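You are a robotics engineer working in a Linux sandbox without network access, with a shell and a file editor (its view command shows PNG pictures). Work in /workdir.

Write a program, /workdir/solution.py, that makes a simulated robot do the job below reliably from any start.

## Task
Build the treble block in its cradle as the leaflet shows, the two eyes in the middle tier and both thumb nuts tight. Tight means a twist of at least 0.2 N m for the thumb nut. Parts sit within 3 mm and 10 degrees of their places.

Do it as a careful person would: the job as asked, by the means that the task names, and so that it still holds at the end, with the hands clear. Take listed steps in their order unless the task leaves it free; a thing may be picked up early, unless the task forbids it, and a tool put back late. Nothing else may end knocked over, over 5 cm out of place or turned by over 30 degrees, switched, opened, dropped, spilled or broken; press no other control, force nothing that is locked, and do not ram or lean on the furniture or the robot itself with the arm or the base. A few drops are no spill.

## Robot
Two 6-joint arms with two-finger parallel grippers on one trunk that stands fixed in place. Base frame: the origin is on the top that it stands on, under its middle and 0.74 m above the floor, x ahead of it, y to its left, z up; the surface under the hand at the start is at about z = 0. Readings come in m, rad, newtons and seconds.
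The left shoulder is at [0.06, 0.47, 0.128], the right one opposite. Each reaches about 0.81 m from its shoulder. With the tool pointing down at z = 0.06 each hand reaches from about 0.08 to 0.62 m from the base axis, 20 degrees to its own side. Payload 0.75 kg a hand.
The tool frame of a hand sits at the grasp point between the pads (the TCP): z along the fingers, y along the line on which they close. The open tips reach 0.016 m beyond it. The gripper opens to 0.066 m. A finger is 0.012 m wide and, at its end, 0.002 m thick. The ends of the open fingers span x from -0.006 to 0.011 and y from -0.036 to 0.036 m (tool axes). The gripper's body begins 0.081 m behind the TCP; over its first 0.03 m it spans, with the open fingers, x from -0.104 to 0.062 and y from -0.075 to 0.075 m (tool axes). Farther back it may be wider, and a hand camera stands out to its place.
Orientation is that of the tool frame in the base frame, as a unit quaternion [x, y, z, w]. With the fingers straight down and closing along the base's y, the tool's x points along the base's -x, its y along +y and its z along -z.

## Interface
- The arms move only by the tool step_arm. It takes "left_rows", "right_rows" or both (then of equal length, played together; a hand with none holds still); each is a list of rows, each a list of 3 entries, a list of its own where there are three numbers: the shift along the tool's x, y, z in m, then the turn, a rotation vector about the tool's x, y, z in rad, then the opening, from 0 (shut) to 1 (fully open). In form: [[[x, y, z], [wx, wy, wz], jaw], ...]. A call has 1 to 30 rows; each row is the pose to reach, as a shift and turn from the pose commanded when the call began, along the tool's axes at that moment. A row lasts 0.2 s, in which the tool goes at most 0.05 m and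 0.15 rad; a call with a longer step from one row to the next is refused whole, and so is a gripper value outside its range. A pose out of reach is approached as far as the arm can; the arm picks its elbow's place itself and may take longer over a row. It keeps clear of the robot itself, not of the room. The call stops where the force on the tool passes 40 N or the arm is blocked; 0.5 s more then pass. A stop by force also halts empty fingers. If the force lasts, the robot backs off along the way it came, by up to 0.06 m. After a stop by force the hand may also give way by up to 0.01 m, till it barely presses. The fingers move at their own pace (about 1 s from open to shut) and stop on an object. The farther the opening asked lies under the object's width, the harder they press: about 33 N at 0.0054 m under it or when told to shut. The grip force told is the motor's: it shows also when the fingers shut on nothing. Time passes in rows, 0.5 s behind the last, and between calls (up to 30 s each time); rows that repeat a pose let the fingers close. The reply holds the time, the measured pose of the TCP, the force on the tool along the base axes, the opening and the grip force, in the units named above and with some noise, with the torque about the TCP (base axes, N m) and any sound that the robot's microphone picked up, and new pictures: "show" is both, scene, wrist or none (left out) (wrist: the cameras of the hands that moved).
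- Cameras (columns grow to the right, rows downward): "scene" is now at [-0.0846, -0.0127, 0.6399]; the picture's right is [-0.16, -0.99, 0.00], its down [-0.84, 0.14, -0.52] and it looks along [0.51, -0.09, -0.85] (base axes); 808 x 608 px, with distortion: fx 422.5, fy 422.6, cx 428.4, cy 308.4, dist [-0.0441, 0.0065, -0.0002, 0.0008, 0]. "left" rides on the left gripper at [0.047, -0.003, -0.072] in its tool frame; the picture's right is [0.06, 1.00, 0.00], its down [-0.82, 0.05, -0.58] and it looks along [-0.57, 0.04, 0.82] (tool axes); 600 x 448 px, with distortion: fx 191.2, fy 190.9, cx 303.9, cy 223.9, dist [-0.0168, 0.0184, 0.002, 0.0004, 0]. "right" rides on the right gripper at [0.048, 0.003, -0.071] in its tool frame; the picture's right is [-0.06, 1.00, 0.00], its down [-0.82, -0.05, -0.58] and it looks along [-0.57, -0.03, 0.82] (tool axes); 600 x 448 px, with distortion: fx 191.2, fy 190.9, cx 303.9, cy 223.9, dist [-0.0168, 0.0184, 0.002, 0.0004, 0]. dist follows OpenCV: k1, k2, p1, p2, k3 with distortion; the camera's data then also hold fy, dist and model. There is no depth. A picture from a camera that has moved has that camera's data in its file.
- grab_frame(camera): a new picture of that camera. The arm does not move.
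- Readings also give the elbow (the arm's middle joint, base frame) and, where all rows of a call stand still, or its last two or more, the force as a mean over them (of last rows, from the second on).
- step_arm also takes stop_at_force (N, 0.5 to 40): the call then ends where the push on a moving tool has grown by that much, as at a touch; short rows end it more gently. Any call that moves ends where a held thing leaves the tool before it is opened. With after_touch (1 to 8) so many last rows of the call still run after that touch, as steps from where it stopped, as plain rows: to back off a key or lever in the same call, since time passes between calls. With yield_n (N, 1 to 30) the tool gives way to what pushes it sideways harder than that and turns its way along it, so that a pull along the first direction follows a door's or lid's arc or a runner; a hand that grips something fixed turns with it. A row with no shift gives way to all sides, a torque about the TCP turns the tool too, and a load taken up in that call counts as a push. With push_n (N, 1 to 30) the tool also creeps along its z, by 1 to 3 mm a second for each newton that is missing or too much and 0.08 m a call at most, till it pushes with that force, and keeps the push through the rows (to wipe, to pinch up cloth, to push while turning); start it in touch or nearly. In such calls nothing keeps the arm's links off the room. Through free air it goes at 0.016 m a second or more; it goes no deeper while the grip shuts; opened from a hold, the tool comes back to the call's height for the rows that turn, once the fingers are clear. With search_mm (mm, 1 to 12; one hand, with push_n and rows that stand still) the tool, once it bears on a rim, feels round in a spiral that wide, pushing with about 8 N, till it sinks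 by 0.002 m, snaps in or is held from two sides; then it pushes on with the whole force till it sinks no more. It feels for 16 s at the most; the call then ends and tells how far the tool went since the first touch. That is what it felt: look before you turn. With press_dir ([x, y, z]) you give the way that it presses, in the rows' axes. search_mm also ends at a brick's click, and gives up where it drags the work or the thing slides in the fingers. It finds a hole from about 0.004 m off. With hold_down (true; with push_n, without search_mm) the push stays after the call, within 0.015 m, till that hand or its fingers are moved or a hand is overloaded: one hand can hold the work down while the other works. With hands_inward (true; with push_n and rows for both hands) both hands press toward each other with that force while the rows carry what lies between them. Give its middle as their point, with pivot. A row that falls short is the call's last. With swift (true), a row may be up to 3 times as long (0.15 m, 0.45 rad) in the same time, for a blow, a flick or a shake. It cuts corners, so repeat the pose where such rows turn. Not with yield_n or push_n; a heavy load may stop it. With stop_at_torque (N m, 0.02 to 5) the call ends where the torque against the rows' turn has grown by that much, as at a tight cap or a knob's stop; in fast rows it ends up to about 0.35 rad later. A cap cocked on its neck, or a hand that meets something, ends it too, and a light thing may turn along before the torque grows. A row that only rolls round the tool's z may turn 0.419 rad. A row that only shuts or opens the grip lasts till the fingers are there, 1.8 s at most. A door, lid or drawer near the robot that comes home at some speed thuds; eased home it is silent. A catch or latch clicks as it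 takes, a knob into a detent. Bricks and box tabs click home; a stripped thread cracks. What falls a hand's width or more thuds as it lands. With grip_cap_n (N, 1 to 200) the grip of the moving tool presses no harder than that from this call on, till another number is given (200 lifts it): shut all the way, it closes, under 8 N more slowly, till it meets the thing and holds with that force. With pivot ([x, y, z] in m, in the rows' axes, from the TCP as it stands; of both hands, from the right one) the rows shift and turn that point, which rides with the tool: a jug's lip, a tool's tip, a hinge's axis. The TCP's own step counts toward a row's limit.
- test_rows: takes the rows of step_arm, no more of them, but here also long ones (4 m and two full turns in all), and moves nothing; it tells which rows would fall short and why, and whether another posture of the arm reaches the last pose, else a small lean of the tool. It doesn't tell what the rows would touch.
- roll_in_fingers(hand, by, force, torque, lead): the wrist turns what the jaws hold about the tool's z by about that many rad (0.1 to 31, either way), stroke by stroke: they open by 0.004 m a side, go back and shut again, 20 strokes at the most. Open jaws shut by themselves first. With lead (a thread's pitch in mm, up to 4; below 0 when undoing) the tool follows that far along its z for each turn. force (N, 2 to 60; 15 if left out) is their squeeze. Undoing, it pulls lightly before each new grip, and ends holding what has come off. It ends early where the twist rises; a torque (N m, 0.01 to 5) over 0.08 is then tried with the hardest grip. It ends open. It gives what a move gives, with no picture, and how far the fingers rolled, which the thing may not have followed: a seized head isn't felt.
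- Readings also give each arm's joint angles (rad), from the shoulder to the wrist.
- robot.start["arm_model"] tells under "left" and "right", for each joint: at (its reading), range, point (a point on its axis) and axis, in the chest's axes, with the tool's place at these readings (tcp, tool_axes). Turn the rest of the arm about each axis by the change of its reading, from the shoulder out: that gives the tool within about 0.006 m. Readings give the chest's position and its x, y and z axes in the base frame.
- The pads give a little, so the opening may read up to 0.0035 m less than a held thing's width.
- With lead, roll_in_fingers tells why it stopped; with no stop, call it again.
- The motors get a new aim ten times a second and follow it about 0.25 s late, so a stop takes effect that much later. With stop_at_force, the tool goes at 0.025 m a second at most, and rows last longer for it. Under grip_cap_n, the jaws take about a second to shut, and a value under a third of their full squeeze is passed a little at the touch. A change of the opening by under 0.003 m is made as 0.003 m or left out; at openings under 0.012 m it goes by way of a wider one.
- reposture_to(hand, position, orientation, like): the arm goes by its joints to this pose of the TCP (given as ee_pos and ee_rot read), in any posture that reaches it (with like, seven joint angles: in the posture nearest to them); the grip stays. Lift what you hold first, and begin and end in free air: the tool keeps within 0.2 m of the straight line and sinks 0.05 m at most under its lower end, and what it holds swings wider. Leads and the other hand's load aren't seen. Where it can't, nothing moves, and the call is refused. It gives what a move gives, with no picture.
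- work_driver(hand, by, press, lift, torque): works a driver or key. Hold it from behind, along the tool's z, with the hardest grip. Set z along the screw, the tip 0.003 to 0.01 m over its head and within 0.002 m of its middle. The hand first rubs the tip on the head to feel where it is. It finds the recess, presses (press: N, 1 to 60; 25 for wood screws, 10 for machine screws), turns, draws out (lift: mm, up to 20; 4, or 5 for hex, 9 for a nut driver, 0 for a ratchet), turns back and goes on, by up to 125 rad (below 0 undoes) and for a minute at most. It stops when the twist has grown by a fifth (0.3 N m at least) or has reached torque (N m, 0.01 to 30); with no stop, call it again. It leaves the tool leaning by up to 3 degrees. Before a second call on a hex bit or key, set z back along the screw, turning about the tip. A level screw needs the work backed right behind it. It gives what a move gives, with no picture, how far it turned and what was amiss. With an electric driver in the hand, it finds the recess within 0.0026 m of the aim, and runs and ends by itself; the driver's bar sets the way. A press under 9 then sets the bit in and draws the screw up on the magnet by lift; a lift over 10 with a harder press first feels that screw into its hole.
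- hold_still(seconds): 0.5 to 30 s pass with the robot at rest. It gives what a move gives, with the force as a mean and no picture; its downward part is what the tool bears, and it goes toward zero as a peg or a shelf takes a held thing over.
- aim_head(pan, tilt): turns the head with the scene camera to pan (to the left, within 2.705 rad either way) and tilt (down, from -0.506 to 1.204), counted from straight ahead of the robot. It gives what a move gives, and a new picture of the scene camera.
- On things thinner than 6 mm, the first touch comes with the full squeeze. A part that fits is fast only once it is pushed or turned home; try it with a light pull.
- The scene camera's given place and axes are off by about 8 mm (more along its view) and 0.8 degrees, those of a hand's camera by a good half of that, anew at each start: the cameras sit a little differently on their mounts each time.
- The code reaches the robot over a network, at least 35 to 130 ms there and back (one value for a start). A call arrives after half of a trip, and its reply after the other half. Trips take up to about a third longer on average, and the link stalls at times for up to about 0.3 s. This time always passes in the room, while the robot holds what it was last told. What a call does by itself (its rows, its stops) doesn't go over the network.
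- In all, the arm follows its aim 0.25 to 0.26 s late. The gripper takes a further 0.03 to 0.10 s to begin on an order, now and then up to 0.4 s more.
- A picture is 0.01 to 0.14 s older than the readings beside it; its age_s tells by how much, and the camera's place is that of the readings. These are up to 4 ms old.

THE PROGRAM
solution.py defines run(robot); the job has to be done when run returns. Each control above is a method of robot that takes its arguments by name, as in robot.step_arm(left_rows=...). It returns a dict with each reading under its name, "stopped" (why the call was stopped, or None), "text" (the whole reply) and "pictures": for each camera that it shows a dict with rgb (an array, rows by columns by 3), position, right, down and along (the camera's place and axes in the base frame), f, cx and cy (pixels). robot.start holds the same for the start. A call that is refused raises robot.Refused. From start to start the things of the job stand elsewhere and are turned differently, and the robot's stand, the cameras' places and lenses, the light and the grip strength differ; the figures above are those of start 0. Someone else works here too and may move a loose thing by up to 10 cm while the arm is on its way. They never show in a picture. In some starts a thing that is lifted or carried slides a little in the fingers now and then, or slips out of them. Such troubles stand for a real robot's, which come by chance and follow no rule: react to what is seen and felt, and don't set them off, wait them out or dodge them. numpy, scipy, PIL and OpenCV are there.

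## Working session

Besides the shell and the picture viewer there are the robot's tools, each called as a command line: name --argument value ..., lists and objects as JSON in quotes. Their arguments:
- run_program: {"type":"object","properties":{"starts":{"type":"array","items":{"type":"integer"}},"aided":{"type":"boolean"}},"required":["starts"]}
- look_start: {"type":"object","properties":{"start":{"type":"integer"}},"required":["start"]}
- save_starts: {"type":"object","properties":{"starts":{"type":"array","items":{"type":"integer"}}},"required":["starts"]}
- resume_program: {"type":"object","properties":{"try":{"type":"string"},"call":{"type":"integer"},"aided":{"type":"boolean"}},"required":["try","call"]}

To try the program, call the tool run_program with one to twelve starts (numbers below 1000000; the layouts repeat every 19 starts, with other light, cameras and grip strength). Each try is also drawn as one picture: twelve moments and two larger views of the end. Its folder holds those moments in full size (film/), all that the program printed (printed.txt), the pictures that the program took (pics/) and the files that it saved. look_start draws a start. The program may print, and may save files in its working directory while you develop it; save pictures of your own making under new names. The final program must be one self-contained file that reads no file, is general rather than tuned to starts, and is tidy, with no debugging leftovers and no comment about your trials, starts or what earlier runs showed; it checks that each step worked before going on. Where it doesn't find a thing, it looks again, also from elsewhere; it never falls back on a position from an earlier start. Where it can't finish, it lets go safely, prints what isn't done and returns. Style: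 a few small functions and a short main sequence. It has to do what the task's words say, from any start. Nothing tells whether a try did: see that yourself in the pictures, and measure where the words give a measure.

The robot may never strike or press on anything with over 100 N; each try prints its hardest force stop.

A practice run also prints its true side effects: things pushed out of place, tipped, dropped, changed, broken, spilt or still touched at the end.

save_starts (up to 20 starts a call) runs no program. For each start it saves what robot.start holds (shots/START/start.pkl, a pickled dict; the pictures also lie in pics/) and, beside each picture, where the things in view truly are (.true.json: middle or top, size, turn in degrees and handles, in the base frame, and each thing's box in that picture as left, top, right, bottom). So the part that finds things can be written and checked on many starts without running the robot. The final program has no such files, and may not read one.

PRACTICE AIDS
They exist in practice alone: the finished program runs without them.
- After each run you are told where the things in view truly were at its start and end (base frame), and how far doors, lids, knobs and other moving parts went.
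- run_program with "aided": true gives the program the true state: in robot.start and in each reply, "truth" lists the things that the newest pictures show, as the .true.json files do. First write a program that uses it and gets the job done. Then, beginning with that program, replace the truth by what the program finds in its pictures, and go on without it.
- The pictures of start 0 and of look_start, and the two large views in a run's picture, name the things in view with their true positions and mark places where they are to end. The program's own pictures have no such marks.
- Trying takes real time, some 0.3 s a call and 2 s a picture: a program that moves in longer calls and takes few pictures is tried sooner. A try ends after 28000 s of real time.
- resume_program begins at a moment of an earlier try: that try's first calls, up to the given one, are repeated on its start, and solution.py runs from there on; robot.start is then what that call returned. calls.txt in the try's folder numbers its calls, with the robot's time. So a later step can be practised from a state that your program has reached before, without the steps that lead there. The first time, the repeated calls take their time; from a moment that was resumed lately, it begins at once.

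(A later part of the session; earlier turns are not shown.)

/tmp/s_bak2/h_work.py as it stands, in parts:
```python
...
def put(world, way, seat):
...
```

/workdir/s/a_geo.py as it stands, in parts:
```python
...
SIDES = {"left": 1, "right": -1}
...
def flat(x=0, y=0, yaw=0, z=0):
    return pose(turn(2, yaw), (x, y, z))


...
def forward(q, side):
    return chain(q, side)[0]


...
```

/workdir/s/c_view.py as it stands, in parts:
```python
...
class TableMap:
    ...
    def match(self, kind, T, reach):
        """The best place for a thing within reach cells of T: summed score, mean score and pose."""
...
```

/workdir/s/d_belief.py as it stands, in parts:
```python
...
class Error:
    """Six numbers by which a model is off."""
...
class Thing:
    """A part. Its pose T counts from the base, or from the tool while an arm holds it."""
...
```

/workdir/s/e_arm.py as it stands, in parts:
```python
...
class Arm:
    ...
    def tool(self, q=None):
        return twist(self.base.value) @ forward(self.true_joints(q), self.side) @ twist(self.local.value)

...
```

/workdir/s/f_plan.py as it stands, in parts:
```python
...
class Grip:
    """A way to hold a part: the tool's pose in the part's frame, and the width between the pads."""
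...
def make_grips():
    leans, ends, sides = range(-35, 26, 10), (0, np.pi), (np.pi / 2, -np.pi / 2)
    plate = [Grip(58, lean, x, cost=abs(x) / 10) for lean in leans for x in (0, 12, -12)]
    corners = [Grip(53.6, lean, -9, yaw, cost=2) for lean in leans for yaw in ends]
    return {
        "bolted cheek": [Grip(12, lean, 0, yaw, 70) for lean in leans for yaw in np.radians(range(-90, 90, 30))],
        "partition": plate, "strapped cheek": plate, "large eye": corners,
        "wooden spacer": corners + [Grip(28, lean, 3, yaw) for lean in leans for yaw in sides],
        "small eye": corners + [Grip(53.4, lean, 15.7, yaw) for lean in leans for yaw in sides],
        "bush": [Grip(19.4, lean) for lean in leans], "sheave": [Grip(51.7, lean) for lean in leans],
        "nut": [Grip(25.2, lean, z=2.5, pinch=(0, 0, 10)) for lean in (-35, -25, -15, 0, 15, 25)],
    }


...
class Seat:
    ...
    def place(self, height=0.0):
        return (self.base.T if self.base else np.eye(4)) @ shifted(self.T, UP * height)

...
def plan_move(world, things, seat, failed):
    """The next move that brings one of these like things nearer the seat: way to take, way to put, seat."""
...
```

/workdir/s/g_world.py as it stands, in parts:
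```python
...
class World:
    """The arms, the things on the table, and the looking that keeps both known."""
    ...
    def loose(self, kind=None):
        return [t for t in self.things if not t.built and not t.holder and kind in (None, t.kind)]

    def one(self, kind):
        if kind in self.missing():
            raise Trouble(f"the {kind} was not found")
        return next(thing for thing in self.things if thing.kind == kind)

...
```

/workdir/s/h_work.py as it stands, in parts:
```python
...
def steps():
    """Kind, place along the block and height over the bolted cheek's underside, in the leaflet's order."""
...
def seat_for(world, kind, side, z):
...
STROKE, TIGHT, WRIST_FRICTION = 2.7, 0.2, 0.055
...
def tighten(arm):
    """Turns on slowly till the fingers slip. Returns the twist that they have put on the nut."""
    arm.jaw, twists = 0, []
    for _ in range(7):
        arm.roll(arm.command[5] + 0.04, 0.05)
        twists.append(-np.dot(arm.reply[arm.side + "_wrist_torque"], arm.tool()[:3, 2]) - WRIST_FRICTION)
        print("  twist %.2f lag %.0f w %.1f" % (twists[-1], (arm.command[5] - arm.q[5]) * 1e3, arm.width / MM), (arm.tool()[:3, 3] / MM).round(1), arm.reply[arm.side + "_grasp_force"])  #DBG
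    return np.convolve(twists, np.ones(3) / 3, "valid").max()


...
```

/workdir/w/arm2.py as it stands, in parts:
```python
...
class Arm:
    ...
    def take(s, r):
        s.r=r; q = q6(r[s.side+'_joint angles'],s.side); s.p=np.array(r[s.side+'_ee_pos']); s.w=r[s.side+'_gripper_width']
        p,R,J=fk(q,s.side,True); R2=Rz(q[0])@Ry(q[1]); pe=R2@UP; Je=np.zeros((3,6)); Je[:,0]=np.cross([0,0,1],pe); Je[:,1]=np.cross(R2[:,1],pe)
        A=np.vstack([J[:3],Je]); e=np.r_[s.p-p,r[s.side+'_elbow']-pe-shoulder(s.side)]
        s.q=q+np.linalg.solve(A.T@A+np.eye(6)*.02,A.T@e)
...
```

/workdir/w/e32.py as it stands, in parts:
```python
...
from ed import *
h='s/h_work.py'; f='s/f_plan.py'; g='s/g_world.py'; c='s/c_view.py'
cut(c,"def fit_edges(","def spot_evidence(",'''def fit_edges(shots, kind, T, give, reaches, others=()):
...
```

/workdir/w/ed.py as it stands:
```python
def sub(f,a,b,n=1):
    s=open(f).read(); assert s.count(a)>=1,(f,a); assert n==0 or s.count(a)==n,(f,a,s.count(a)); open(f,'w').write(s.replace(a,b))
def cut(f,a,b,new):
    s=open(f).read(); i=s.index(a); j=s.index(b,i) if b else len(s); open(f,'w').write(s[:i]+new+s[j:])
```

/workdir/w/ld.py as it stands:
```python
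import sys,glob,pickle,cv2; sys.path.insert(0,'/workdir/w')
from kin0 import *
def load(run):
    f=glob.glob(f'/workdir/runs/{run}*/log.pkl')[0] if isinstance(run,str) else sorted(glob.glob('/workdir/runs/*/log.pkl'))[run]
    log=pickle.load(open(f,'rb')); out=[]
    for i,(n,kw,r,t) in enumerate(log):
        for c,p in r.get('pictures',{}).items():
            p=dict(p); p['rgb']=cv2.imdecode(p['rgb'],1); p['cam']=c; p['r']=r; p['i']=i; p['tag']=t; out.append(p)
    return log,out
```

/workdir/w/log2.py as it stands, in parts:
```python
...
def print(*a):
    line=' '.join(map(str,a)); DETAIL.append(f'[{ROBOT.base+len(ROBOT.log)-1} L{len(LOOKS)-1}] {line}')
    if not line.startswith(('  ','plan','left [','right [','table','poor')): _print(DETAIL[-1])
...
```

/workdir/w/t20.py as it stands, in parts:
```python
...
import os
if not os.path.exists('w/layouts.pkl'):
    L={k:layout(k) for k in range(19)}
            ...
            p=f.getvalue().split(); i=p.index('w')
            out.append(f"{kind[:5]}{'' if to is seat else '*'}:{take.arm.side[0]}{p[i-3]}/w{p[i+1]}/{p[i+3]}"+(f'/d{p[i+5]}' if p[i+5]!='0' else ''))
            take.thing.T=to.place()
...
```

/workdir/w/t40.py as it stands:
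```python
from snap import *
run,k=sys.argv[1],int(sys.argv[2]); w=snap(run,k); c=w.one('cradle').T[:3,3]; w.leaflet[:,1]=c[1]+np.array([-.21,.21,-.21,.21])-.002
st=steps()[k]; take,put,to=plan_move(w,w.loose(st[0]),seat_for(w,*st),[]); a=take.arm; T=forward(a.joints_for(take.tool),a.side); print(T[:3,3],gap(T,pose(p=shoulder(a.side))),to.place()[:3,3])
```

```bash
cd /workdir && cp -r s /tmp/s_bak5 && python3 - <<'E'
import sys; sys.path.insert(0,'w')
from ed import *
sub('s/f_plan.py','''    plate = [Grip(58, lean, x, cost=abs(x) / 10) for lean in leans for x in (0, 12, -12)]
''','''    plate = [Grip(58 - (x / 19) ** 2, lean, x, cost=abs(x) / 10 + (x / 20) ** 4)
             for lean in (*leans, 35) for x in (0, 12, -12, 24, -24)]
''')
E
./mk; python3 w/t40.py 035_start114 10; python3 w/t40.py 035_start119 15; cat > w/t41.py <<'E'
from dev import *
from ld import load
import re
lg=load(sys.argv[1]); rows=[]
for l in open(glob.glob(f'runs/{sys.argv[1]}*/detail.txt')[0]):
    m=re.match(r'\[(\d+) .*twist (\S+) lag (\S+)',l)
    if m:
        n=int(m[1]); name,kw,r,_=lg[n]; side='left' if 'left_rows' in kw else 'right'
        z=Rotation.from_quat(r[side+'_ee_rot']).as_matrix()[:,2]
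        rows.append((float(m[3]),float(m[2]),-np.dot(r[side+'_wrist_torque'],z)-.055))
rows=np.array(rows)
for k in (1,2):
    p=np.polyfit(rows[:,0],rows[:,k],1); print(p,np.std(np.polyval(p,rows[:,0])-rows[:,k]))
print(rows.T.round(2))
E
python3 w/t41.py 035_start119; python3 w/t41.py 029
```

```text
plan partition 22.1 left stopover w 56 lean 35 drop 0 take 10.9 put 0.7 [ 0.5  -0.04]
[ 0.51  -0.054  0.018] 0.6906840034786421 [0.13  0.015 0.   ]
plan strapped cheek 12.9 left direct w 56 lean 35 drop 0 take 4.7 put 0.5 [0.51 0.  ]
[0.534 0.015 0.012] 0.6571470693816651 [ 0.39  -0.022  0.095]Traceback (most recent call last):
  File "/workdir/w/t41.py", line 8, in <module>
    n=int(m[1]); name,kw,r,_=lg[n]; side='left' if 'left_rows' in kw else 'right'
                             ~~^^^
IndexError: tuple index out of range
Traceback (most recent call last):
  File "/workdir/w/t41.py", line 8, in <module>
    n=int(m[1]); name,kw,r,_=lg[n]; side='left' if 'left_rows' in kw else 'right'
                             ~~^^^
IndexError: tuple index out of range
```

```bash
cd /workdir && sed -i "s/^from ld import load//; s/lg=load(sys.argv\[1\])/lg=pickle.load(open(glob.glob(f'runs\/{sys.argv[1]}*\/log.pkl')[0],'rb'))/" w/t41.py && python3 w/t41.py 035_start119; python3 w/t41.py 029
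```

```text
[ 0.013 -0.032] 0.04772058474183123
[ 0.013 -0.046] 0.04485762386326189
[[23.   22.   21.   17.   19.   17.   22.   22.   19.   10.   15.    9.   11.    4.   12.    6.    8.    4.    6.   15.   21.   11.   12.   21.   17.   28.   22.
  20.   21.   15.   15.   13.   12.    8.   13.   13.    7.   11.    9.   10.   14.   21.   14.   19.   22.   25.   27.   23.   18.  ]
 [ 0.29  0.21  0.25  0.19  0.18  0.15  0.14  0.29  0.21  0.15  0.18  0.14  0.11  0.05  0.14  0.08 -0.02  0.07  0.06  0.2   0.27  0.12  0.16  0.25  0.3   0.3   0.25
   0.34  0.21  0.19  0.13  0.06  0.08  0.06  0.01  0.09  0.06  0.03  0.03  0.11  0.17  0.25  0.11  0.19  0.26  0.32  0.31  0.25  0.23]
 [ 0.29  0.24  0.28  0.16  0.21  0.11  0.17  0.27  0.17  0.19  0.14  0.11  0.07  0.01  0.11  0.04  0.02  0.05  0.09  0.19  0.23  0.08  0.13  0.27  0.32  0.3   0.27
   0.29  0.22  0.2   0.13  0.06  0.08  0.05  0.02  0.09  0.06  0.03  0.03  0.11  0.15  0.23  0.1   0.18  0.25  0.31  0.3   0.26  0.22]]
[ 0.012 -0.043] 0.03544423810443214
[ 0.013 -0.051] 0.039731305784481113
[[12.   10.   10.   11.   25.   25.   21.   27.   23.   18.   16.   16.   14.   10.   15.   12.    6.   11.   16.   29.   30.   24.   17.   22.   27.   25.   24.
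  22.  ]
 [ 0.1   0.08  0.06  0.05  0.26  0.26  0.2   0.29  0.29  0.19  0.21  0.11  0.1   0.11  0.09  0.08  0.02  0.14  0.24  0.28  0.35  0.21  0.21  0.24  0.25  0.3   0.27
   0.27]
 [ 0.1   0.08  0.06  0.05  0.25  0.26  0.19  0.3   0.28  0.2   0.2   0.1   0.1   0.1   0.1   0.07  0.03  0.13  0.24  0.28  0.36  0.19  0.23  0.27  0.28  0.32  0.29
   0.3 ]]
```

```bash
cd /workdir && python3 - <<'E'
import sys; sys.path.insert(0,'w')
from ed import *
sub('s/h_work.py','''        twists.append(-np.dot(arm.reply[arm.side + "_wrist_torque"], arm.tool()[:3, 2]) - WRIST_FRICTION)
''','''        twists.append(-forward(arm.q, arm.side)[:3, 2] @ arm.reply[arm.side + "_wrist_torque"] - WRIST_FRICTION)
''')
E
./mk; cat > w/t42.py <<'E'
"""planner under calibration errors: only prints hard cases"""
from dev import *
import io,contextlib
rng=np.random.default_rng(int(sys.argv[1]))
class A:
    def __init__(s,side): s.side=side; s.offsets=Error(np.ones(6)); s.offsets.value=rng.normal(size=6)*np.array([15,15,15,35,35,35])*1e-3
L=pickle.load(open('w/layouts.pkl','rb'))
for k in list(range(19))*2:
    w=World.__new__(World); w.arms=[A(s) for s in SIDES]; w.things=[Thing(t[0],t[1]@flat(*rng.normal(size=2)*.001,rng.normal()*.02)) for t in L[k]]
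    c=w.one('cradle'); c.built=True; x,y=c.T[:2,3]; w.table=np.array([[0,y-.62],[x+.38,y+.62]]); w.leaflet=np.array([[x+.2+b,y+s,z] for b,z in((0,0),(.155,.26)) for s in(-.21,.21)])
    out=[]
    for kind,side,z in steps():
        if not w.loose(kind): continue
        seat=seat_for(w,kind,side,z)
        for n in range(4):
            try:
                with contextlib.redirect_stdout(io.StringIO()) as f: take,put,to=plan_move(w,[take.thing] if n else w.loose(kind),seat,[])
            except Failure as e:
                out.append(kind[:5]+':FAIL'); t=w.loose(kind)[0]; t.T=seat.place(); t.built=True; break
            p=f.getvalue().split(); i=p.index('w')
            if take.cost>5 or put.cost>5 or n>1: out.append(f"{kind[:5]}{'' if to is seat else '*'}{n}:{take.arm.side[0]}{take.cost:.0f}+{put.cost:.0f}/w{p[i+1]}/{p[i+3]}"+(f'/d{p[i+5]}' if p[i+5]!='0' else ''))
            take.thing.T=to.place()
            if to is seat: take.thing.built=True; break
    print(k,' '.join(out),flush=True)
E
nohup nice -n 19 python3 w/t42.py 1 > /tmp/p42.txt 2>&1 &
```

```text
(no output)
```

run_program --starts '[133,129]' --aided false

```text
start 133: the program ran to its end; ended at 1849 s after 564 calls; force stops 0; side effects: none; picture: runs/036_start133/film.png
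truly, at the start (base frame, m): bolted cheek middle [0.313, 0.063, 0.054], turned -6.0 degrees; wooden spacer middle [0.448, 0.13, 0.009], turned -10.0 degrees; wooden spacer middle [0.512, 0.216, 0.009], turned 129.0 degrees; sheave bush middle [0.525, -0.232, 0.008], turned 172.0 degrees; block sheave middle [0.447, -0.232, 0.008], turned -64.0 degrees; block partition middle [0.598, -0.505, 0.005], turned -145.0 degrees; large eye spacer middle [0.349, 0.316, 0.009], turned -102.0 degrees; small eye spacer middle [0.599, 0.236, 0.009], turned -130.0 degrees; sheave bush middle [0.553, -0.274, 0.008], turned -46.0 degrees; block sheave middle [0.339, -0.232, 0.008], turned -117.0 degrees; block partition middle [0.496, -0.04, 0.005], turned 124.0 degrees; wooden spacer middle [0.371, 0.185, 0.009], turned 107.0 degrees; wooden spacer middle [0.13, 0.298, 0.009], turned 138.0 degrees; sheave bush middle [0.176, -0.221, 0.008], turned 124.0 degrees; block sheave middle [0.192, -0.455, 0.008], turned 32.0 degrees; strapped cheek middle [0.21, -0.07, 0.007], turned 154.0 degrees
truly, at the end (base frame, m): bolted cheek middle [0.39, -0.07, 0.066], turned 89.0 degrees; wooden spacer middle [0.389, -0.119, 0.086], turned -87.0 degrees; wooden spacer middle [0.391, -0.021, 0.086], turned 90.0 degrees; block sheave middle [0.391, -0.07, 0.032], turned -35.0 degrees; block partition middle [0.39, -0.07, 0.046], turned -91.0 degrees; large eye spacer middle [0.39, -0.139, 0.059], turned -90.0 degrees; small eye spacer middle [0.391, -0.009, 0.059], turned 90.0 degrees; block sheave middle [0.39, -0.07, 0.059], turned 137.0 degrees; block partition middle [0.39, -0.071, 0.073], turned -91.0 degrees; wooden spacer middle [0.389, -0.119, 0.032], turned -91.0 degrees; wooden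 spacer middle [0.391, -0.022, 0.032], turned 90.0 degrees; block sheave middle [0.391, -0.07, 0.086], turned -39.0 degrees; strapped cheek middle [0.39, -0.07, 0.102], turned 89.0 degrees; thumb nut middle [0.391, -0.024, 0.115], turned 164.0 degrees; thumb nut middle [0.389, -0.116, 0.115], turned 58.0 degrees
[65 L14] wiggle wooden spacer 74 7.0 [ 1.1 -0.3 -3.7  1.5 -6.6  0.2] [-5.1 12.2 -0.5]
[106 L29] slid? wooden spacer 0.87 0.32 [ -3.6   0.5  -3.    5.9 -47.8  16.8]
[106 L30] wiggle wooden spacer 56 11.0 [ -7.3  -0.3  10.7  18.3  62.5 -10.3] [ 4.5  4.8 16.2]
[107 L31] slid? wooden spacer 0.59 0.33 [  1.5  -0.   -1.7  -0.  -49.6   5.9]
[107 L32] wiggle wooden spacer 56 10.7 [ -5.3  -1.9  -0.9   0.2  92.3 -19.3] [5.6 6.7 5.1]
[243 L90] slid? bush 0.70 0.55 [  0.3   0.2  -0.2   4.5 -14.2  -0.4]
[267 L101] pressed 18 8 5.2 [ 0.7 -0.3 -0.6 -1.  -8.2 44.5] [ 4.8  6.5 14.5]
[268 L102] slid? sheave 0.83 0.50 [-0.4  0.4 -1.8 26.9 52.6  3.1]
[268 L103] after [  0.1  -0.4   1.6 -57.9  10.5  49.2] 0.76
[270 L103] pressed 24 8 1.6 [ -0.4  -0.9   1.6 -56.3  13.7  38.3] [-5.9 -4.4 16.1]
[271 L104] after [ -0.6  -0.6   1.9 -60.7  11.   45. ] 0.74
[273 L104] pressed 24 8 1.9 [  0.4  -0.6   1.6 -57.7   6.9  41.3] [-10.7 -11.3  14.3]
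[274 L105] after [  0.1  -0.1   2.1 -57.7   7.6  50.5] 0.82
[276 L105] pressed 28 8 2.1 [ -0.4  -0.4   1.4 -55.9   7.1  33.7] [-8.1 -7.4 16.9]
[277 L106] after [ -0.5  -0.5   2.  -55.8   6.9  52. ] 0.81
[378 L151] slid? bush 0.78 0.57 [-0.6  0.1  1.5  1.7  0.6 -0.1]
[404 L165] pressed 18 11 14.8 [ -0.    0.4   7.   11.9  -5.4 202.2] [-10.4  -5.6   8.8]
[405 L166] after [ -0.1   0.5   7.    4.4  -6.6 205.3] 0.86
[407 L166] pressed 24 11 7.0 [  2.4   0.7  -0.5  -3.9 -24.9 191.7] [-12.7  -7.1  12.6]
[408 L167] slid? sheave 0.86 0.14 [ -0.4  -0.1   2.9  -2.  167.3  -0.7]
[408 L168] after [ -2.   -0.3  -1.2 -22.  166.1 184.6] 0.90
[509 L196] tight after 12 5.1 [0.23 0.1  0.23 0.27] 25.4
[558 L209] tight after 8 5.0 [0.29] 25.8
[560 L209] The block is built and both nuts are tight.
real 2854 cpu 92

start 129: the program ran to its end; ended at 1775 s after 535 calls; force stops 0; side effects: none; picture: runs/036_start129/film.png
truly, at the start (base frame, m): bolted cheek middle [0.498, 0.149, 0.054], turned -177.0 degrees; wooden spacer middle [0.284, 0.065, 0.009], turned 52.0 degrees; wooden spacer middle [0.347, 0.336, 0.009], turned -60.0 degrees; sheave bush middle [0.366, 0.132, 0.008], turned -145.0 degrees; block sheave middle [0.088, -0.226, 0.008], turned 164.0 degrees; block partition middle [0.43, -0.19, 0.005], turned -91.0 degrees; large eye spacer middle [0.63, 0.34, 0.009], turned 138.0 degrees; small eye spacer middle [0.339, 0.223, 0.009], turned 35.0 degrees; sheave bush middle [0.316, -0.242, 0.008], turned 25.0 degrees; block sheave middle [0.196, -0.046, 0.008], turned 32.0 degrees; block partition middle [0.52, -0.17, 0.005], turned -90.0 degrees; wooden spacer middle [0.08, 0.204, 0.009], turned -92.0 degrees; wooden spacer middle [0.431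, 0.344, 0.009], turned -148.0 degrees; sheave bush middle [0.378, -0.381, 0.008], turned -9.0 degrees; block sheave middle [0.604, -0.253, 0.008], turned -69.0 degrees; strapped cheek middle [0.509, -0.026, 0.007], turned 147.0 degrees
truly, at the end (base frame, m): bolted cheek middle [0.39, 0.03, 0.066], turned -91.0 degrees; wooden spacer middle [0.389, -0.019, 0.086], turned -91.0 degrees; wooden spacer middle [0.391, 0.079, 0.032], turned 89.0 degrees; block sheave middle [0.391, 0.03, 0.059], turned -3.0 degrees; block partition middle [0.39, 0.03, 0.046], turned 89.0 degrees; large eye spacer middle [0.389, -0.038, 0.059], turned -91.0 degrees; small eye spacer middle [0.391, 0.092, 0.059], turned 89.0 degrees; block sheave middle [0.389, 0.031, 0.032], turned 44.0 degrees; block partition middle [0.39, 0.03, 0.073], turned -91.0 degrees; wooden spacer middle [0.389, -0.019, 0.032], turned -91.0 degrees; wooden spacer middle [0.391, 0.079, 0.086], turned 89.0 degrees; block sheave middle [0.39, 0.03, 0.086], turned 36.0 degrees; strapped cheek middle [0.39, 0.03, 0.102], turned 89.0 degrees; thumb nut middle [0.391, 0.076, 0.115], turned 75.0 degrees; thumb nut middle [0.389, -0.016, 0.115], turned -74.0 degrees
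[62 L13] wiggle wooden spacer 74 6.9 [ 1.  -0.4 -1.6 -0.4 -5.3  0.9] [-0.2  2.5  2.5]
[72 L15] Trying again, as the wooden spacer is not where it was
[74 L16] examine wooden spacer [0.029 0.195 0.008] 3
[77 L18] fit wooden spacer 1.37 (array([0.031, 0.196, 0.   ]), 'tilt 0')
[142 L42] pressed 18 5 1.8 [-0.5  1.1 -1.  -0.2  4.4 -6.6] [ 4.5 -4.8  7.1]
[143 L43] after [-0.5  0.8 -0.8 -4.2  3.   1.6] 0.74
[215 L76] wiggle large eye 47 6.8 [ -0.9  -1.3  -4.9 -10.5   8.4   1.3] [-6.7  7.1 -2.3]
[256 L90] pressed 18 13 1.9 [ -0.6   0.5  -0.5   7.5   1.4 296.7] [-12.3 -11.6   8.2]
[257 L91] after [ -0.3  -0.4  -0.1  -3.5  -4.7 296.5] 0.88
[309 L117] slid? wooden spacer 0.86 0.42 [  0.7  -0.1  -1.9 -20.  -79.8 -12.6]
[309 L118] wiggle wooden spacer 11 5.7 [ -1.1  -0.4   2.5 -30.9  82.5  -0. ] [-1.7  0.1  3.7]
[367 L145] wiggle strapped cheek 3 7.6 [ 0.3  0.1 -3.4 -0.2  1.4  0.6] [ 7.  -7.2  5.7]
[459 L168] tight after 11 5.6 [0.22 0.28 0.24 0.14] 28.8
[474 L174] wiggle nut 0 5.7 [ 0.7  2.1 -1.1 -3.4 17.1 11. ] [-14.6 -17.6  -5.3]
[528 L184] tight after 10 4.5 [0.17 0.23 0.31] 29.3
[530 L184] The block is built and both nuts are tight.
real 2791 cpu 91
```

```bash
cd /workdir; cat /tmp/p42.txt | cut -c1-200
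```

```text
0 parti*0:l7+1/w56/35 nut0:r0+16/w25/-0
1 
2 nut0:r1+15/w25/-0
3 parti0:l5+0/w58/25 nut1:l0+16/w25/-0
4 
5 nut1:l0+15/w25/-0
6 nut0:r0+16/w25/-0
7 nut0:l0+16/w25/-0
8 nut0:r0+14/w25/-0
9 
10 
11 
12 
13 nut0:r0+14/w25/-0
14 
15 nut0:r0+12/w25/-0
16 woode*0:l5+0/w54/-25 nut1:r0+16/w25/-0
17 
18 parti0:r5+1/w58/-35 nut0:r0+16/w25/-0
0 parti*0:l8+1/w56/35 nut0:r0+16/w25/-0
1 
2 nut0:r1+12/w25/-0
3 parti0:l6+0/w58/25 nut1:l0+16/w25/-0
4 
5 nut1:l0+14/w25/-0
6 nut0:r0+15/w25/-0
7 nut0:l0+15/w25/-0
8 nut0:r0+15/w25/-0
9 
10 
11 
12 
13 nut0:r0+14/w25/-0
14 
15 strap0:l5+0/w58/35 nut0:r0+17/w25/-0
16 woode*0:l5+0/w54/-25 nut1:r0+16/w25/-0
17 
18 nut0:r0+16/w25/-0
```

View /workdir/runs/036_start133/film.png

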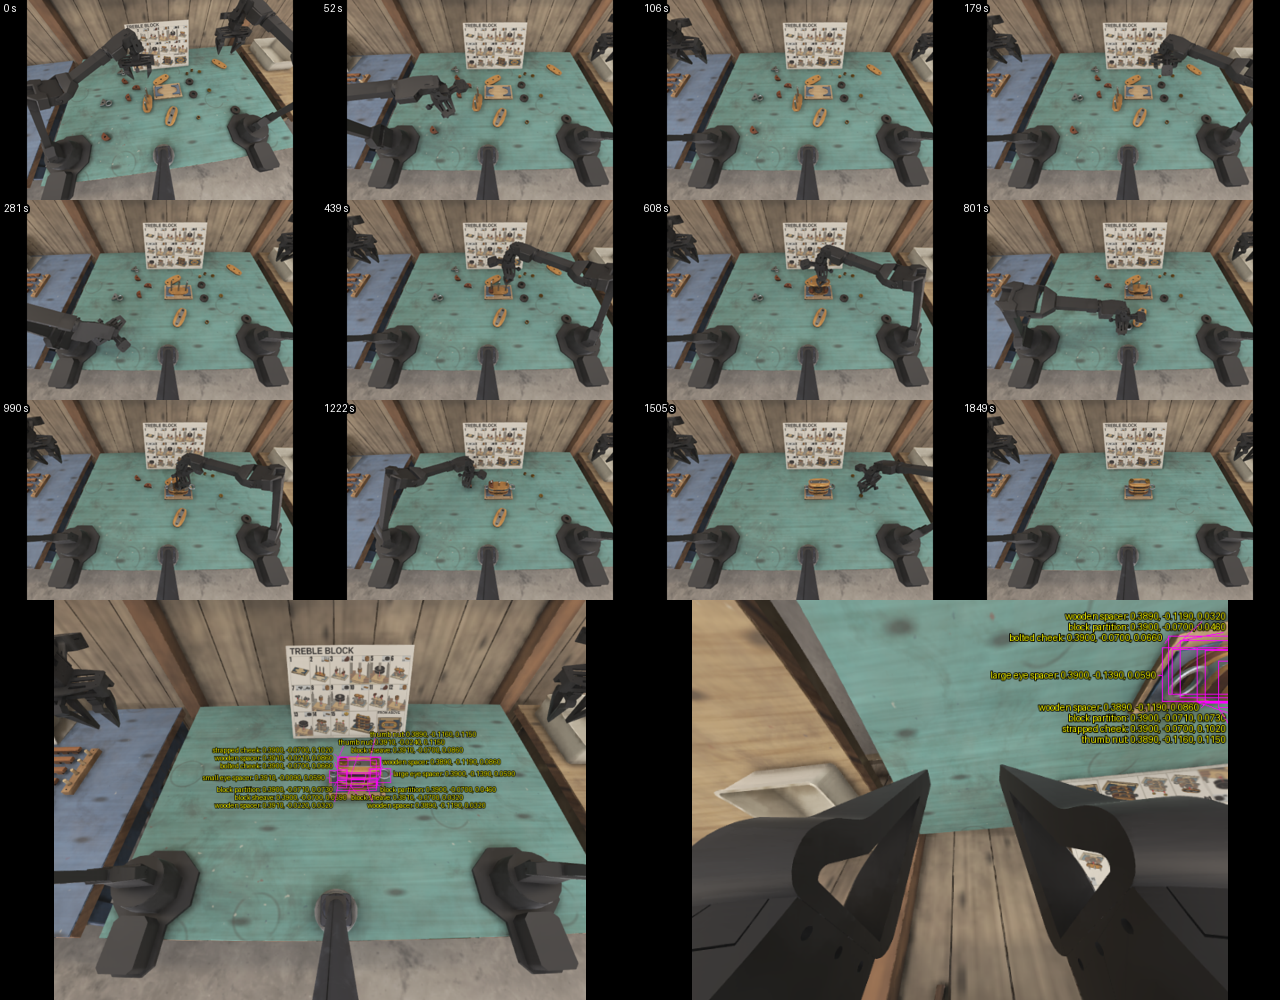

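run_program --starts '[115,128,130,132]' --aided false

```text
start 115: the program ran to its end; ended at 1735 s after 552 calls; force stops 0; side effects: none; picture: runs/037_start115/film.png
truly, at the start (base frame, m): bolted cheek middle [0.504, 0.251, 0.054], turned -44.0 degrees; wooden spacer middle [0.547, 0.46, 0.009], turned -45.0 degrees; wooden spacer middle [0.238, -0.034, 0.009], turned -74.0 degrees; sheave bush middle [0.494, -0.22, 0.008], turned 53.0 degrees; block sheave middle [0.309, 0.162, 0.008], turned -20.0 degrees; block partition middle [0.386, -0.08, 0.005], turned -153.0 degrees; large eye spacer middle [0.339, 0.532, 0.009], turned 134.0 degrees; small eye spacer middle [0.271, 0.378, 0.009], turned -171.0 degrees; sheave bush middle [0.305, 0.024, 0.008], turned 88.0 degrees; block sheave middle [0.599, -0.167, 0.008], turned -140.0 degrees; block partition middle [0.511, 0.073, 0.005], turned 114.0 degrees; wooden spacer middle [0.186, 0.364, 0.009], turned -144.0 degrees; wooden spacer middle [0.237, 0.171, 0.009], turned 8.0 degrees; sheave bush middle [0.53, -0.128, 0.008], turned -47.0 degrees; block sheave middle [0.254, -0.118, 0.008], turned 8.0 degrees; strapped cheek middle [0.383, 0.341, 0.007], turned -96.0 degrees
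truly, at the end (base frame, m): bolted cheek middle [0.39, 0.13, 0.066], turned -91.0 degrees; wooden spacer middle [0.389, 0.081, 0.032], turned -91.0 degrees; wooden spacer middle [0.391, 0.178, 0.086], turned 89.0 degrees; block sheave middle [0.39, 0.129, 0.032], turned 82.0 degrees; block partition middle [0.39, 0.13, 0.073], turned -91.0 degrees; large eye spacer middle [0.388, 0.061, 0.059], turned -93.0 degrees; small eye spacer middle [0.39, 0.191, 0.059], turned 91.0 degrees; block sheave middle [0.39, 0.13, 0.087], turned 41.0 degrees; block partition middle [0.39, 0.13, 0.046], turned 89.0 degrees; wooden spacer middle [0.389, 0.081, 0.086], turned -91.0 degrees; wooden spacer middle [0.391, 0.179, 0.032], turned 89.0 degrees; block sheave middle [0.39, 0.13, 0.059], turned -54.0 degrees; strapped cheek middle [0.39, 0.13, 0.102], turned -91.0 degrees; thumb nut middle [0.391, 0.176, 0.115], turned 131.0 degrees; thumb nut middle [0.389, 0.084, 0.115], turned 84.0 degrees
[113 L34] slid? sheave 0.70 0.53 [  0.4   0.    0.2   2.6 -30.    0.2]
[168 L59] wiggle large eye 47 7.0 [-1.1 -0.6 -4.3 -6.4  2.9  0.1] [ 5.1 -6.2  3.1]
[184 L65] slid? bush 0.71 0.56 [ 0.7  0.  -0.7  0.5 -1.7  0. ]
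[313 L122] slid? bush 0.58 0.44 [ -2.9  -0.1   4.8   0.8 -83.9   0.1]
[369 L143] pressed 18 13 10.5 [ -0.8  -0.2   8.5  -3.3  10.7 290.5] [-8.1  7.5 12.7]
[370 L144] after [ -0.7  -0.4  10.2   1.7   4.8 300.3] 0.60
[372 L144] pressed 24 13 10.2 [ -0.9   0.2   6.1  -0.4   2.6 291.8] [-4.4  1.2 18.2]
[373 L145] after [ -1.1   0.1   6.3   1.3   6.8 295. ] 0.57
[375 L145] pressed 24 13 6.3 [ -0.3  -0.3  -0.   -7.1   3.6 286.5] [ 0.5 -3.4 17.7]
[376 L146] after [ -0.4  -0.4   0.1  -2.5   2.5 295.6] 0.57
[474 L175] tight after 10 5.8 [0.28 0.19 0.29] 30.1
[546 L196] tight after 8 4.3 [0.28] 30.0
[548 L196] The block is built and both nuts are tight.
real 2490 cpu 73

start 128: the program ran to its end; ended at 1869 s after 560 calls; force stops 0; side effects: none; picture: runs/037_start128/film.png
truly, at the start (base frame, m): bolted cheek middle [0.251, 0.077, 0.054], turned 141.0 degrees; wooden spacer middle [0.485, -0.058, 0.009], turned -161.0 degrees; wooden spacer middle [0.295, -0.077, 0.009], turned 106.0 degrees; sheave bush middle [0.335, -0.551, 0.008], turned 108.0 degrees; block sheave middle [0.232, -0.369, 0.008], turned 90.0 degrees; block partition middle [0.435, -0.314, 0.005], turned -89.0 degrees; large eye spacer middle [0.107, 0.255, 0.009], turned -170.0 degrees; small eye spacer middle [0.38, 0.225, 0.009], turned -7.0 degrees; sheave bush middle [0.466, -0.547, 0.008], turned -93.0 degrees; block sheave middle [0.148, -0.202, 0.008], turned 156.0 degrees; block partition middle [0.536, -0.31, 0.005], turned -77.0 degrees; wooden spacer middle [0.458, 0.033, 0.009], turned 66.0 degrees; wooden spacer middle [0.244, 0.225, 0.009], turned -135.0 degrees; sheave bush middle [0.09, -0.338, 0.008], turned 37.0 degrees; block sheave middle [0.302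, -0.155, 0.008], turned -177.0 degrees; strapped cheek middle [0.583, 0.149, 0.007], turned -95.0 degrees
truly, at the end (base frame, m): bolted cheek middle [0.39, -0.12, 0.066], turned -91.0 degrees; wooden spacer middle [0.389, -0.169, 0.032], turned -92.0 degrees; wooden spacer middle [0.391, -0.071, 0.032], turned 89.0 degrees; block sheave middle [0.39, -0.12, 0.087], turned 136.0 degrees; block partition middle [0.39, -0.12, 0.046], turned -91.0 degrees; large eye spacer middle [0.389, -0.188, 0.059], turned -92.0 degrees; small eye spacer middle [0.391, -0.058, 0.059], turned 88.0 degrees; block sheave middle [0.389, -0.119, 0.059], turned 155.0 degrees; block partition middle [0.39, -0.12, 0.073], turned -91.0 degrees; wooden spacer middle [0.389, -0.168, 0.086], turned -91.0 degrees; wooden spacer middle [0.391, -0.071, 0.086], turned 90.0 degrees; block sheave middle [0.39, -0.12, 0.032], turned -149.0 degrees; strapped cheek middle [0.39, -0.12, 0.102], turned 89.0 degrees; thumb nut middle [0.391, -0.074, 0.115], turned 95.0 degrees; thumb nut middle [0.389, -0.166, 0.115], turned -101.0 degrees
[150 L52] Trying again, as the small eye is not where it was
[152 L53] examine small eye [0.38  0.225 0.008] 3
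[154 L55] fit small eye 1.19 (array([0.373, 0.229, 0.   ]), 'tilt 0')
[174 L63] Trying again, as the small eye is not where it was
[176 L64] examine small eye [ 0.202 -0.065  0.008] 3
[179 L66] fit small eye 1.39 (array([ 0.191, -0.064,  0.   ]), 'tilt 0')
[394 L162] pressed 18 13 12.2 [  0.4   0.4   8.6   3.7  -2.8 292.6] [ 9.4  8.5 12.7]
[395 L163] after [  0.6   0.8  12.8  -2.1   3.2 302.8] 0.79
[397 L163] pressed 24 13 12.8 [ -0.7   0.    4.2   7.3   2.4 290.7] [ 8.7  8.6 10.7]
[398 L164] after [ -0.2   0.2   4.4  -1.6  10.4 304.1] 0.77
[400 L164] pressed 24 13 4.4 [ -0.5   0.3   2.4   2.7   9.3 285.6] [ 8.6  7.  14.4]
[401 L165] after [ -0.4   0.2   2.4  -8.8  10.8 298. ] 0.80
[403 L165] pressed 28 13 2.4 [ -0.4   0.6   0.1  -0.4  13.3 290.4] [12.3 10.3 15.5]
[404 L166] after [ -0.4   0.3   0.6  -9.7  12.6 303.5] 0.85
[497 L199] tight after 8 3.6 [0.34] 29.1
[554 L214] tight after 9 4.7 [0.25 0.34] 29.1
[556 L214] The block is built and both nuts are tight.
real 2810 cpu 92

start 130: the program ran to its end; ended at 1452 s after 427 calls; force stops 0; side effects: none; picture: runs/037_start130/film.png
truly, at the start (base frame, m): bolted cheek middle [0.426, 0.165, 0.054], turned 21.0 degrees; wooden spacer middle [0.277, -0.022, 0.009], turned -178.0 degrees; wooden spacer middle [0.37, 0.266, 0.009], turned 25.0 degrees; sheave bush middle [0.172, -0.353, 0.008], turned 26.0 degrees; block sheave middle [0.111, -0.256, 0.008], turned -141.0 degrees; block partition middle [0.425, -0.301, 0.005], turned -87.0 degrees; large eye spacer middle [0.553, 0.353, 0.009], turned -52.0 degrees; small eye spacer middle [0.113, 0.226, 0.009], turned 101.0 degrees; sheave bush middle [0.362, -0.231, 0.008], turned 166.0 degrees; block sheave middle [0.232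, -0.21, 0.008], turned 90.0 degrees; block partition middle [0.543, -0.257, 0.005], turned -85.0 degrees; wooden spacer middle [0.476, 0.006, 0.009], turned -79.0 degrees; wooden spacer middle [0.224, 0.259, 0.009], turned -95.0 degrees; sheave bush middle [0.622, -0.304, 0.008], turned 75.0 degrees; block sheave middle [0.272, -0.316, 0.008], turned -135.0 degrees; strapped cheek middle [0.221, -0.113, 0.007], turned 165.0 degrees
truly, at the end (base frame, m): bolted cheek middle [0.473, -0.039, 0.036], turned -67.0 degrees; wooden spacer middle [0.464, -0.097, 0.04], turned -66.0 degrees; wooden spacer middle [0.473, 0.014, 0.034], turned 114.0 degrees; block sheave middle [0.493, -0.031, 0.031], turned 115.0 degrees; block partition middle [0.456, -0.047, 0.04], turned -66.0 degrees; large eye spacer middle [0.496, -0.104, 0.032], turned -68.0 degrees; small eye spacer middle [0.443, 0.014, 0.039], turned 115.0 degrees; block sheave middle [0.444, -0.052, 0.042], turned 114.0 degrees; block partition middle [0.481, -0.036, 0.035], turned -66.0 degrees; wooden spacer middle [0.513, -0.075, 0.029], turned -67.0 degrees; wooden spacer middle [0.424, -0.008, 0.045], turned 114.0 degrees; block sheave middle [0.469, -0.041, 0.036], turned 93.0 degrees; strapped cheek middle [0.507, -0.025, 0.029], turned -66.0 degrees; thumb nut middle [0.499, -0.091, 0.01], turned -75.0 degrees
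[111 L30] gone [('sheave', array([ 0.269, -0.314]), 0)]
[111 L30] Trying again, as things have been moved
[113 L31] examine sheave [ 0.324 -0.323  0.008] 3
[115 L33] fit sheave 1.40 (array([ 0.324, -0.326,  0.   ]), 'tilt 0')
[120 L36] slid? sheave 0.80 0.63 [ -0.1  -0.1   0.6  -4.3 -13.1   0.5]
[230 L82] slid? sheave 0.67 0.41 [-0.8  0.1  2.3 -3.7 16.5 -0.5]
[238 L85] pressed 18 12 2.2 [  0.2   0.1   0.7   2.3   3.4 238.3] [-7.6 -5.6  9.4]
[239 L86] after [  0.8   0.2  -0.6   3.9   2.1 243.1] 0.65
[315 L118] slid? bush 0.84 0.67 [ -0.2   0.    1.1  -0.  -20.3   0.1]
[315 L119] Trying again, as the bush has slipped
[320 L120] examine bush [ 0.619 -0.305  0.008] 2
[323 L122] fit bush 1.33 (array([ 0.619, -0.305,  0.   ]), 'tilt 0')
[332 L127] slid? bush 0.72 0.56 [-0.4 -0.1  0.4  1.9 47.9  0.6]
[353 L136] pressed 18 13 9.9 [ -0.    0.3   3.8   1.1   2.9 290.2] [-11.5 -12.5   4.7]
[354 L137] after [  0.1   0.5   3.8   2.5   2.7 297.5] 0.50
[356 L137] pressed 24 13 3.8 [  0.4   0.5  -0.9   7.4  -2.2 294.9] [-4.6 -2.9 15.7]
[357 L138] after [  0.3   0.6  -0.6  10.2  -2.5 298.1] 0.55
[414 L163] Trying again, as the nut is not on its stud
[416 L163] examine nut [ 0.388 -0.024  0.122] 1
[417 L164] fit nut 0.43 (array([ 0.389, -0.024,  0.106]), 'tilt 11')
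[420 L164] examine nut [ 0.389 -0.096  0.115] 3
[422 L165] examine nut [ 0.52  -0.029  0.008] 1
[423 L166] fit nut 0.82 (array([ 0.499, -0.017,  0.016]), 'tilt 92')
[423 L166] Stopped, as no way was found to set the nut upright. Not fitted: nut, nut
real 1921 cpu 78

start 132: the program ran to its end; ended at 884 s after 159 calls; force stops 0; side effects: none; picture: runs/037_start132/film.png
truly, at the start (base frame, m): bolted cheek middle [0.497, 0.125, 0.054], turned 171.0 degrees; wooden spacer middle [0.428, 0.248, 0.009], turned 145.0 degrees; wooden spacer middle [0.257, -0.051, 0.009], turned 22.0 degrees; sheave bush middle [0.189, -0.317, 0.008], turned 169.0 degrees; block sheave middle [0.144, -0.101, 0.008], turned 10.0 degrees; block partition middle [0.325, -0.21, 0.005], turned -15.0 degrees; large eye spacer middle [0.317, 0.269, 0.009], turned -56.0 degrees; small eye spacer middle [0.286, 0.38, 0.009], turned -144.0 degrees; sheave bush middle [0.444, -0.326, 0.008], turned -137.0 degrees; block sheave middle [0.135, -0.23, 0.008], turned 63.0 degrees; block partition middle [0.506, -0.074, 0.005], turned -65.0 degrees; wooden spacer middle [0.604, 0.389, 0.009], turned 77.0 degrees; wooden spacer middle [0.611, 0.253, 0.009], turned 37.0 degrees; sheave bush middle [0.443, -0.194, 0.008], turned -129.0 degrees; block sheave middle [0.318, -0.403, 0.008], turned -153.0 degrees; strapped cheek middle [0.338, 0.086, 0.007], turned -8.0 degrees
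truly, at the end (base frame, m): bolted cheek middle [0.549, -0.008, 0.02], turned -161.0 degrees; wooden spacer middle [0.428, 0.248, 0.009], turned 145.0 degrees; wooden spacer middle [0.257, -0.051, 0.009], turned 22.0 degrees; sheave bush middle [0.189, -0.317, 0.008], turned 169.0 degrees; block sheave middle [0.144, -0.101, 0.008], turned 10.0 degrees; block partition middle [0.325, -0.21, 0.005], turned -15.0 degrees; large eye spacer middle [0.317, 0.269, 0.009], turned -56.0 degrees; small eye spacer middle [0.286, 0.38, 0.009], turned -144.0 degrees; sheave bush middle [0.444, -0.326, 0.008], turned -137.0 degrees; block sheave middle [0.135, -0.23, 0.008], turned 63.0 degrees; block partition middle [0.506, -0.074, 0.005], turned -65.0 degrees; wooden spacer middle [0.604, 0.389, 0.009], turned 77.0 degrees; wooden spacer middle [0.611, 0.253, 0.009], turned 37.0 degrees; sheave bush middle [0.443, -0.194, 0.008], turned -129.0 degrees; block sheave middle [0.318, -0.403, 0.008], turned -153.0 degrees; strapped cheek middle [0.338, 0.086, 0.007], turned -8.0 degrees
[42 L3] slid? bolted cheek 0.84 0.00 [-0.5 -0.   0.9 -0.3 -0.1  0. ]
[42 L4] Trying again, as the bolted cheek has slipped
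[48 L5] examine bolted cheek [0.541 0.113 0.008] 1
[49 L6] fit bolted cheek 1.36 (array([0.538, 0.114, 0.   ]), 'tilt 0')
[56 L10] slid? bolted cheek 0.85 0.00 [-0.2 -0.1  0.4 -0.4 -0.2  0.2]
[56 L11] Trying again, as the bolted cheek has slipped
[62 L12] examine bolted cheek [0.579 0.111 0.008] 1
[64 L13] fit bolted cheek 1.13 (array([0.551, 0.104, 0.   ]), 'tilt 0')
[66 L14] Trying again, as the bolted cheek is not where it was
[68 L15] examine bolted cheek [0.532 0.021 0.008] 1
[83 L27] examine bolted cheek [0.556 0.004 0.008] 2
[90 L29] fit bolted cheek 0.00 False
[100 L38] examine bolted cheek [0.538 0.052 0.008] 1
[104 L39] fit bolted cheek 0.62 (array([0.54 , 0.03 , 0.036]), 'tilt 75')
[112 L41] examine bolted cheek [0.54  0.028 0.008] 1
[124 L51] examine bolted cheek [0.519 0.008 0.008] 1
[129 L54] examine bolted cheek [0.556 0.004 0.008] 2
[136 L56] fit bolted cheek 0.00 False
[146 L65] examine bolted cheek [0.538 0.052 0.008] 1
[150 L66] fit bolted cheek 0.00 False
[155 L68] Stopped, as no bolted cheek was found. Not fitted: bolted cheek, wooden spacer, wooden spacer, bush, sheave, partition, small eye, large eye, bush, sheave, partition, wooden spacer, wooden spacer, bush, sheave, strapped cheek, nut, nut
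real 653 cpu 117
```

```bash
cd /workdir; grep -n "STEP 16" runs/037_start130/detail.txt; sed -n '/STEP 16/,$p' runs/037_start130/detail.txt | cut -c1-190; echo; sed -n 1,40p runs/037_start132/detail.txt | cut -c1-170
```

```text
248:[379 L150]   STEP 16 nut
[379 L150]   STEP 16 nut
[379 L150] plan nut 17.5 right direct w 25 lean -0 drop 0 take 1.6 put 15.8 [ 0.36 -0.18]
[381 L151]   pick [1.  0.7 1.7] share 0.74
[382 L152]   pick [0.6 0.2 0.1] share 0.52
[383 L152]   width 24.8 of 25.2 22.3
[387 L155]   line 11 [-0.6 -0.7 -4.7 -8.1  4.9 -0.3] 0.60
[388 L156]   line 11 [-0.4 -0.2  0.2 -0.4  2.4 -4.3] 0.56
[389 L156]   lower 0 [ -0.5   0.2   0.7 -12.1  18.9   5.1] [-6.2 -7.7  1.1]
[391 L156]   stroke 0 False q 2.70 lag 2 w 24.1 [-8.6, -9.7, 0.6] [0.1, -0.2, 0.04]
[392 L157]   regrip [ 1.1 -1.  -6.9] share 0.71 z 114.6
[395 L157]   stroke 1 False q 2.69 lag 5 w 24.1 [-13.4, -18.0, -1.0] [0.28, -0.16, 0.12]
[396 L158]   regrip [ 0.3 -1.1 -6.4] share 0.71 z 114.2
[399 L158]   stroke 2 False q 2.70 lag 3 w 24.8 [-9.8, -11.7, -0.2] [0.31, -0.23, 0.1]
[400 L159]   regrip [-0.2 -0.7 -1.7] share 0.73 z 113.2
[402 L159]   stroke 3 False q 2.69 lag 5 w 24.8 [-6.0, -8.5, -1.1] [0.14, 0.01, 0.08]
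[403 L160]   regrip [-0.1 -0.4 -5.6] share 0.74 z 112.5
[406 L160]   stroke 4 False q 2.70 lag 3 w 24.5 [12.5, 16.0, 11.3] [-0.39, 0.08, 0.06]
[407 L161]   regrip [ 0.1 -0.4 -2.2] share 0.73 z 111.4
[409 L161]   stroke 5 False q 2.69 lag 5 w 24.1 [-19.6, -27.1, -5.5] [0.42, -0.21, 0.09]
[410 L162]   regrip [-0.1 -0.6  0.1] share 0.00 z 111.4
[412 L162]   stroke 6 False q 2.70 lag 3 w 0.0 [-4.4, -3.6, 0.5] [-0.2, 0.29, 0.01]
[413 L163]   regrip [-0.1 -0.3 -6. ] share 0.00 z 111.4
[414 L163] Trying again, as the nut is not on its stud
[416 L163] examine nut [ 0.388 -0.024  0.122] 1
[417 L164] fit nut 0.43 (array([ 0.389, -0.024,  0.106]), 'tilt 11')
[420 L164] examine nut [ 0.389 -0.096  0.115] 3
[422 L165] examine nut [ 0.52  -0.029  0.008] 1
[423 L166] fit nut 0.82 (array([ 0.499, -0.017,  0.016]), 'tilt 92')
[423 L166] Stopped, as no way was found to set the nut upright. Not fitted: nut, nut

[6 L-1] table [ 0.002 -0.685  0.796  0.552] [ 0.598 -0.292  0.598  0.128] []
[32 L-1] poor left 0.92 0.62 0.59
[32 L-1] left [-29.    0.1  -2.8  56.1 -24.3 -30.3] [ 0.  -0.3  1.1 -3.3 -6.9  0. ] [ 0.5  0.6 -0.5  4.9  4.9 -0.8] [ 0.1 -0.1  0.   0.1 -0.5 -0.4] [ 4.3 -0.9 -6.6 -3.  -
[32 L-1] right [ -4.5   0.4   3.  -26.6  38.2   4.1] [ 0.  -0.3  0.5  2.4 -0.4  0. ] [ 1.6  0.6  0.1 -2.4  0.   1.7] [ 0.2 -0.   0.2  0.4 -0.6 -2.3] [2.5 1.8 4.7 7.5 7.3 
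[34 L-1]   STEP 0 bolted cheek
[34 L-1] plan bolted cheek 3.2 left direct w 12 lean -35 drop 0 take 0.7 put 0.7 [0.5  0.12]
[37 L0]   pick [ 0.  -0.3  1.3] share 0.91
[38 L1]   pick [ 0.1 -0.1  0.2] share 0.87
[39 L1]   width 11.2 of 12.0 24.8
[42 L3] slid? bolted cheek 0.84 0.00 [-0.5 -0.   0.9 -0.3 -0.1  0. ]
[42 L4] Trying again, as the bolted cheek has slipped
[48 L5] examine bolted cheek [0.541 0.113 0.008] 1
[49 L6] fit bolted cheek 1.36 (array([0.538, 0.114, 0.   ]), 'tilt 0')
[49 L6] plan bolted cheek 4.7 left direct w 12 lean -35 drop 0 take 2.1 put 0.7 [0.54 0.11]
[51 L7]   pick [-2.8 -0.9 -5.1] share 0.73
[52 L8]   pick [-1.2  0.4 -2.4] share 0.74
[53 L8]   width 11.2 of 12.0 24.7
[56 L10] slid? bolted cheek 0.85 0.00 [-0.2 -0.1  0.4 -0.4 -0.2  0.2]
[56 L11] Trying again, as the bolted cheek has slipped
[62 L12] examine bolted cheek [0.579 0.111 0.008] 1
[64 L13] fit bolted cheek 1.13 (array([0.551, 0.104, 0.   ]), 'tilt 0')
[64 L13] plan bolted cheek 3.2 left direct w 12 lean -35 drop 0 take 0.7 put 0.7 [0.55 0.1 ]
[66 L14] Trying again, as the bolted cheek is not where it was
[68 L15] examine bolted cheek [0.532 0.021 0.008] 1
[83 L27] examine bolted cheek [0.556 0.004 0.008] 2
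[90 L29] fit bolted cheek 0.00 False
[100 L38] examine bolted cheek [0.538 0.052 0.008] 1
[104 L39] fit bolted cheek 0.62 (array([0.54 , 0.03 , 0.036]), 'tilt 75')
[112 L41] examine bolted cheek [0.54  0.028 0.008] 1
[124 L51] examine bolted cheek [0.519 0.008 0.008] 1
[129 L54] examine bolted cheek [0.556 0.004 0.008] 2
[136 L56] fit bolted cheek 0.00 False
[146 L65] examine bolted cheek [0.538 0.052 0.008] 1
[150 L66] fit bolted cheek 0.00 False
[155 L68] Stopped, as no bolted cheek was found. Not fitted: bolted cheek, wooden spacer, wooden spacer, bush, sheave, partition, small eye, large eye, bush, sheave, part
```

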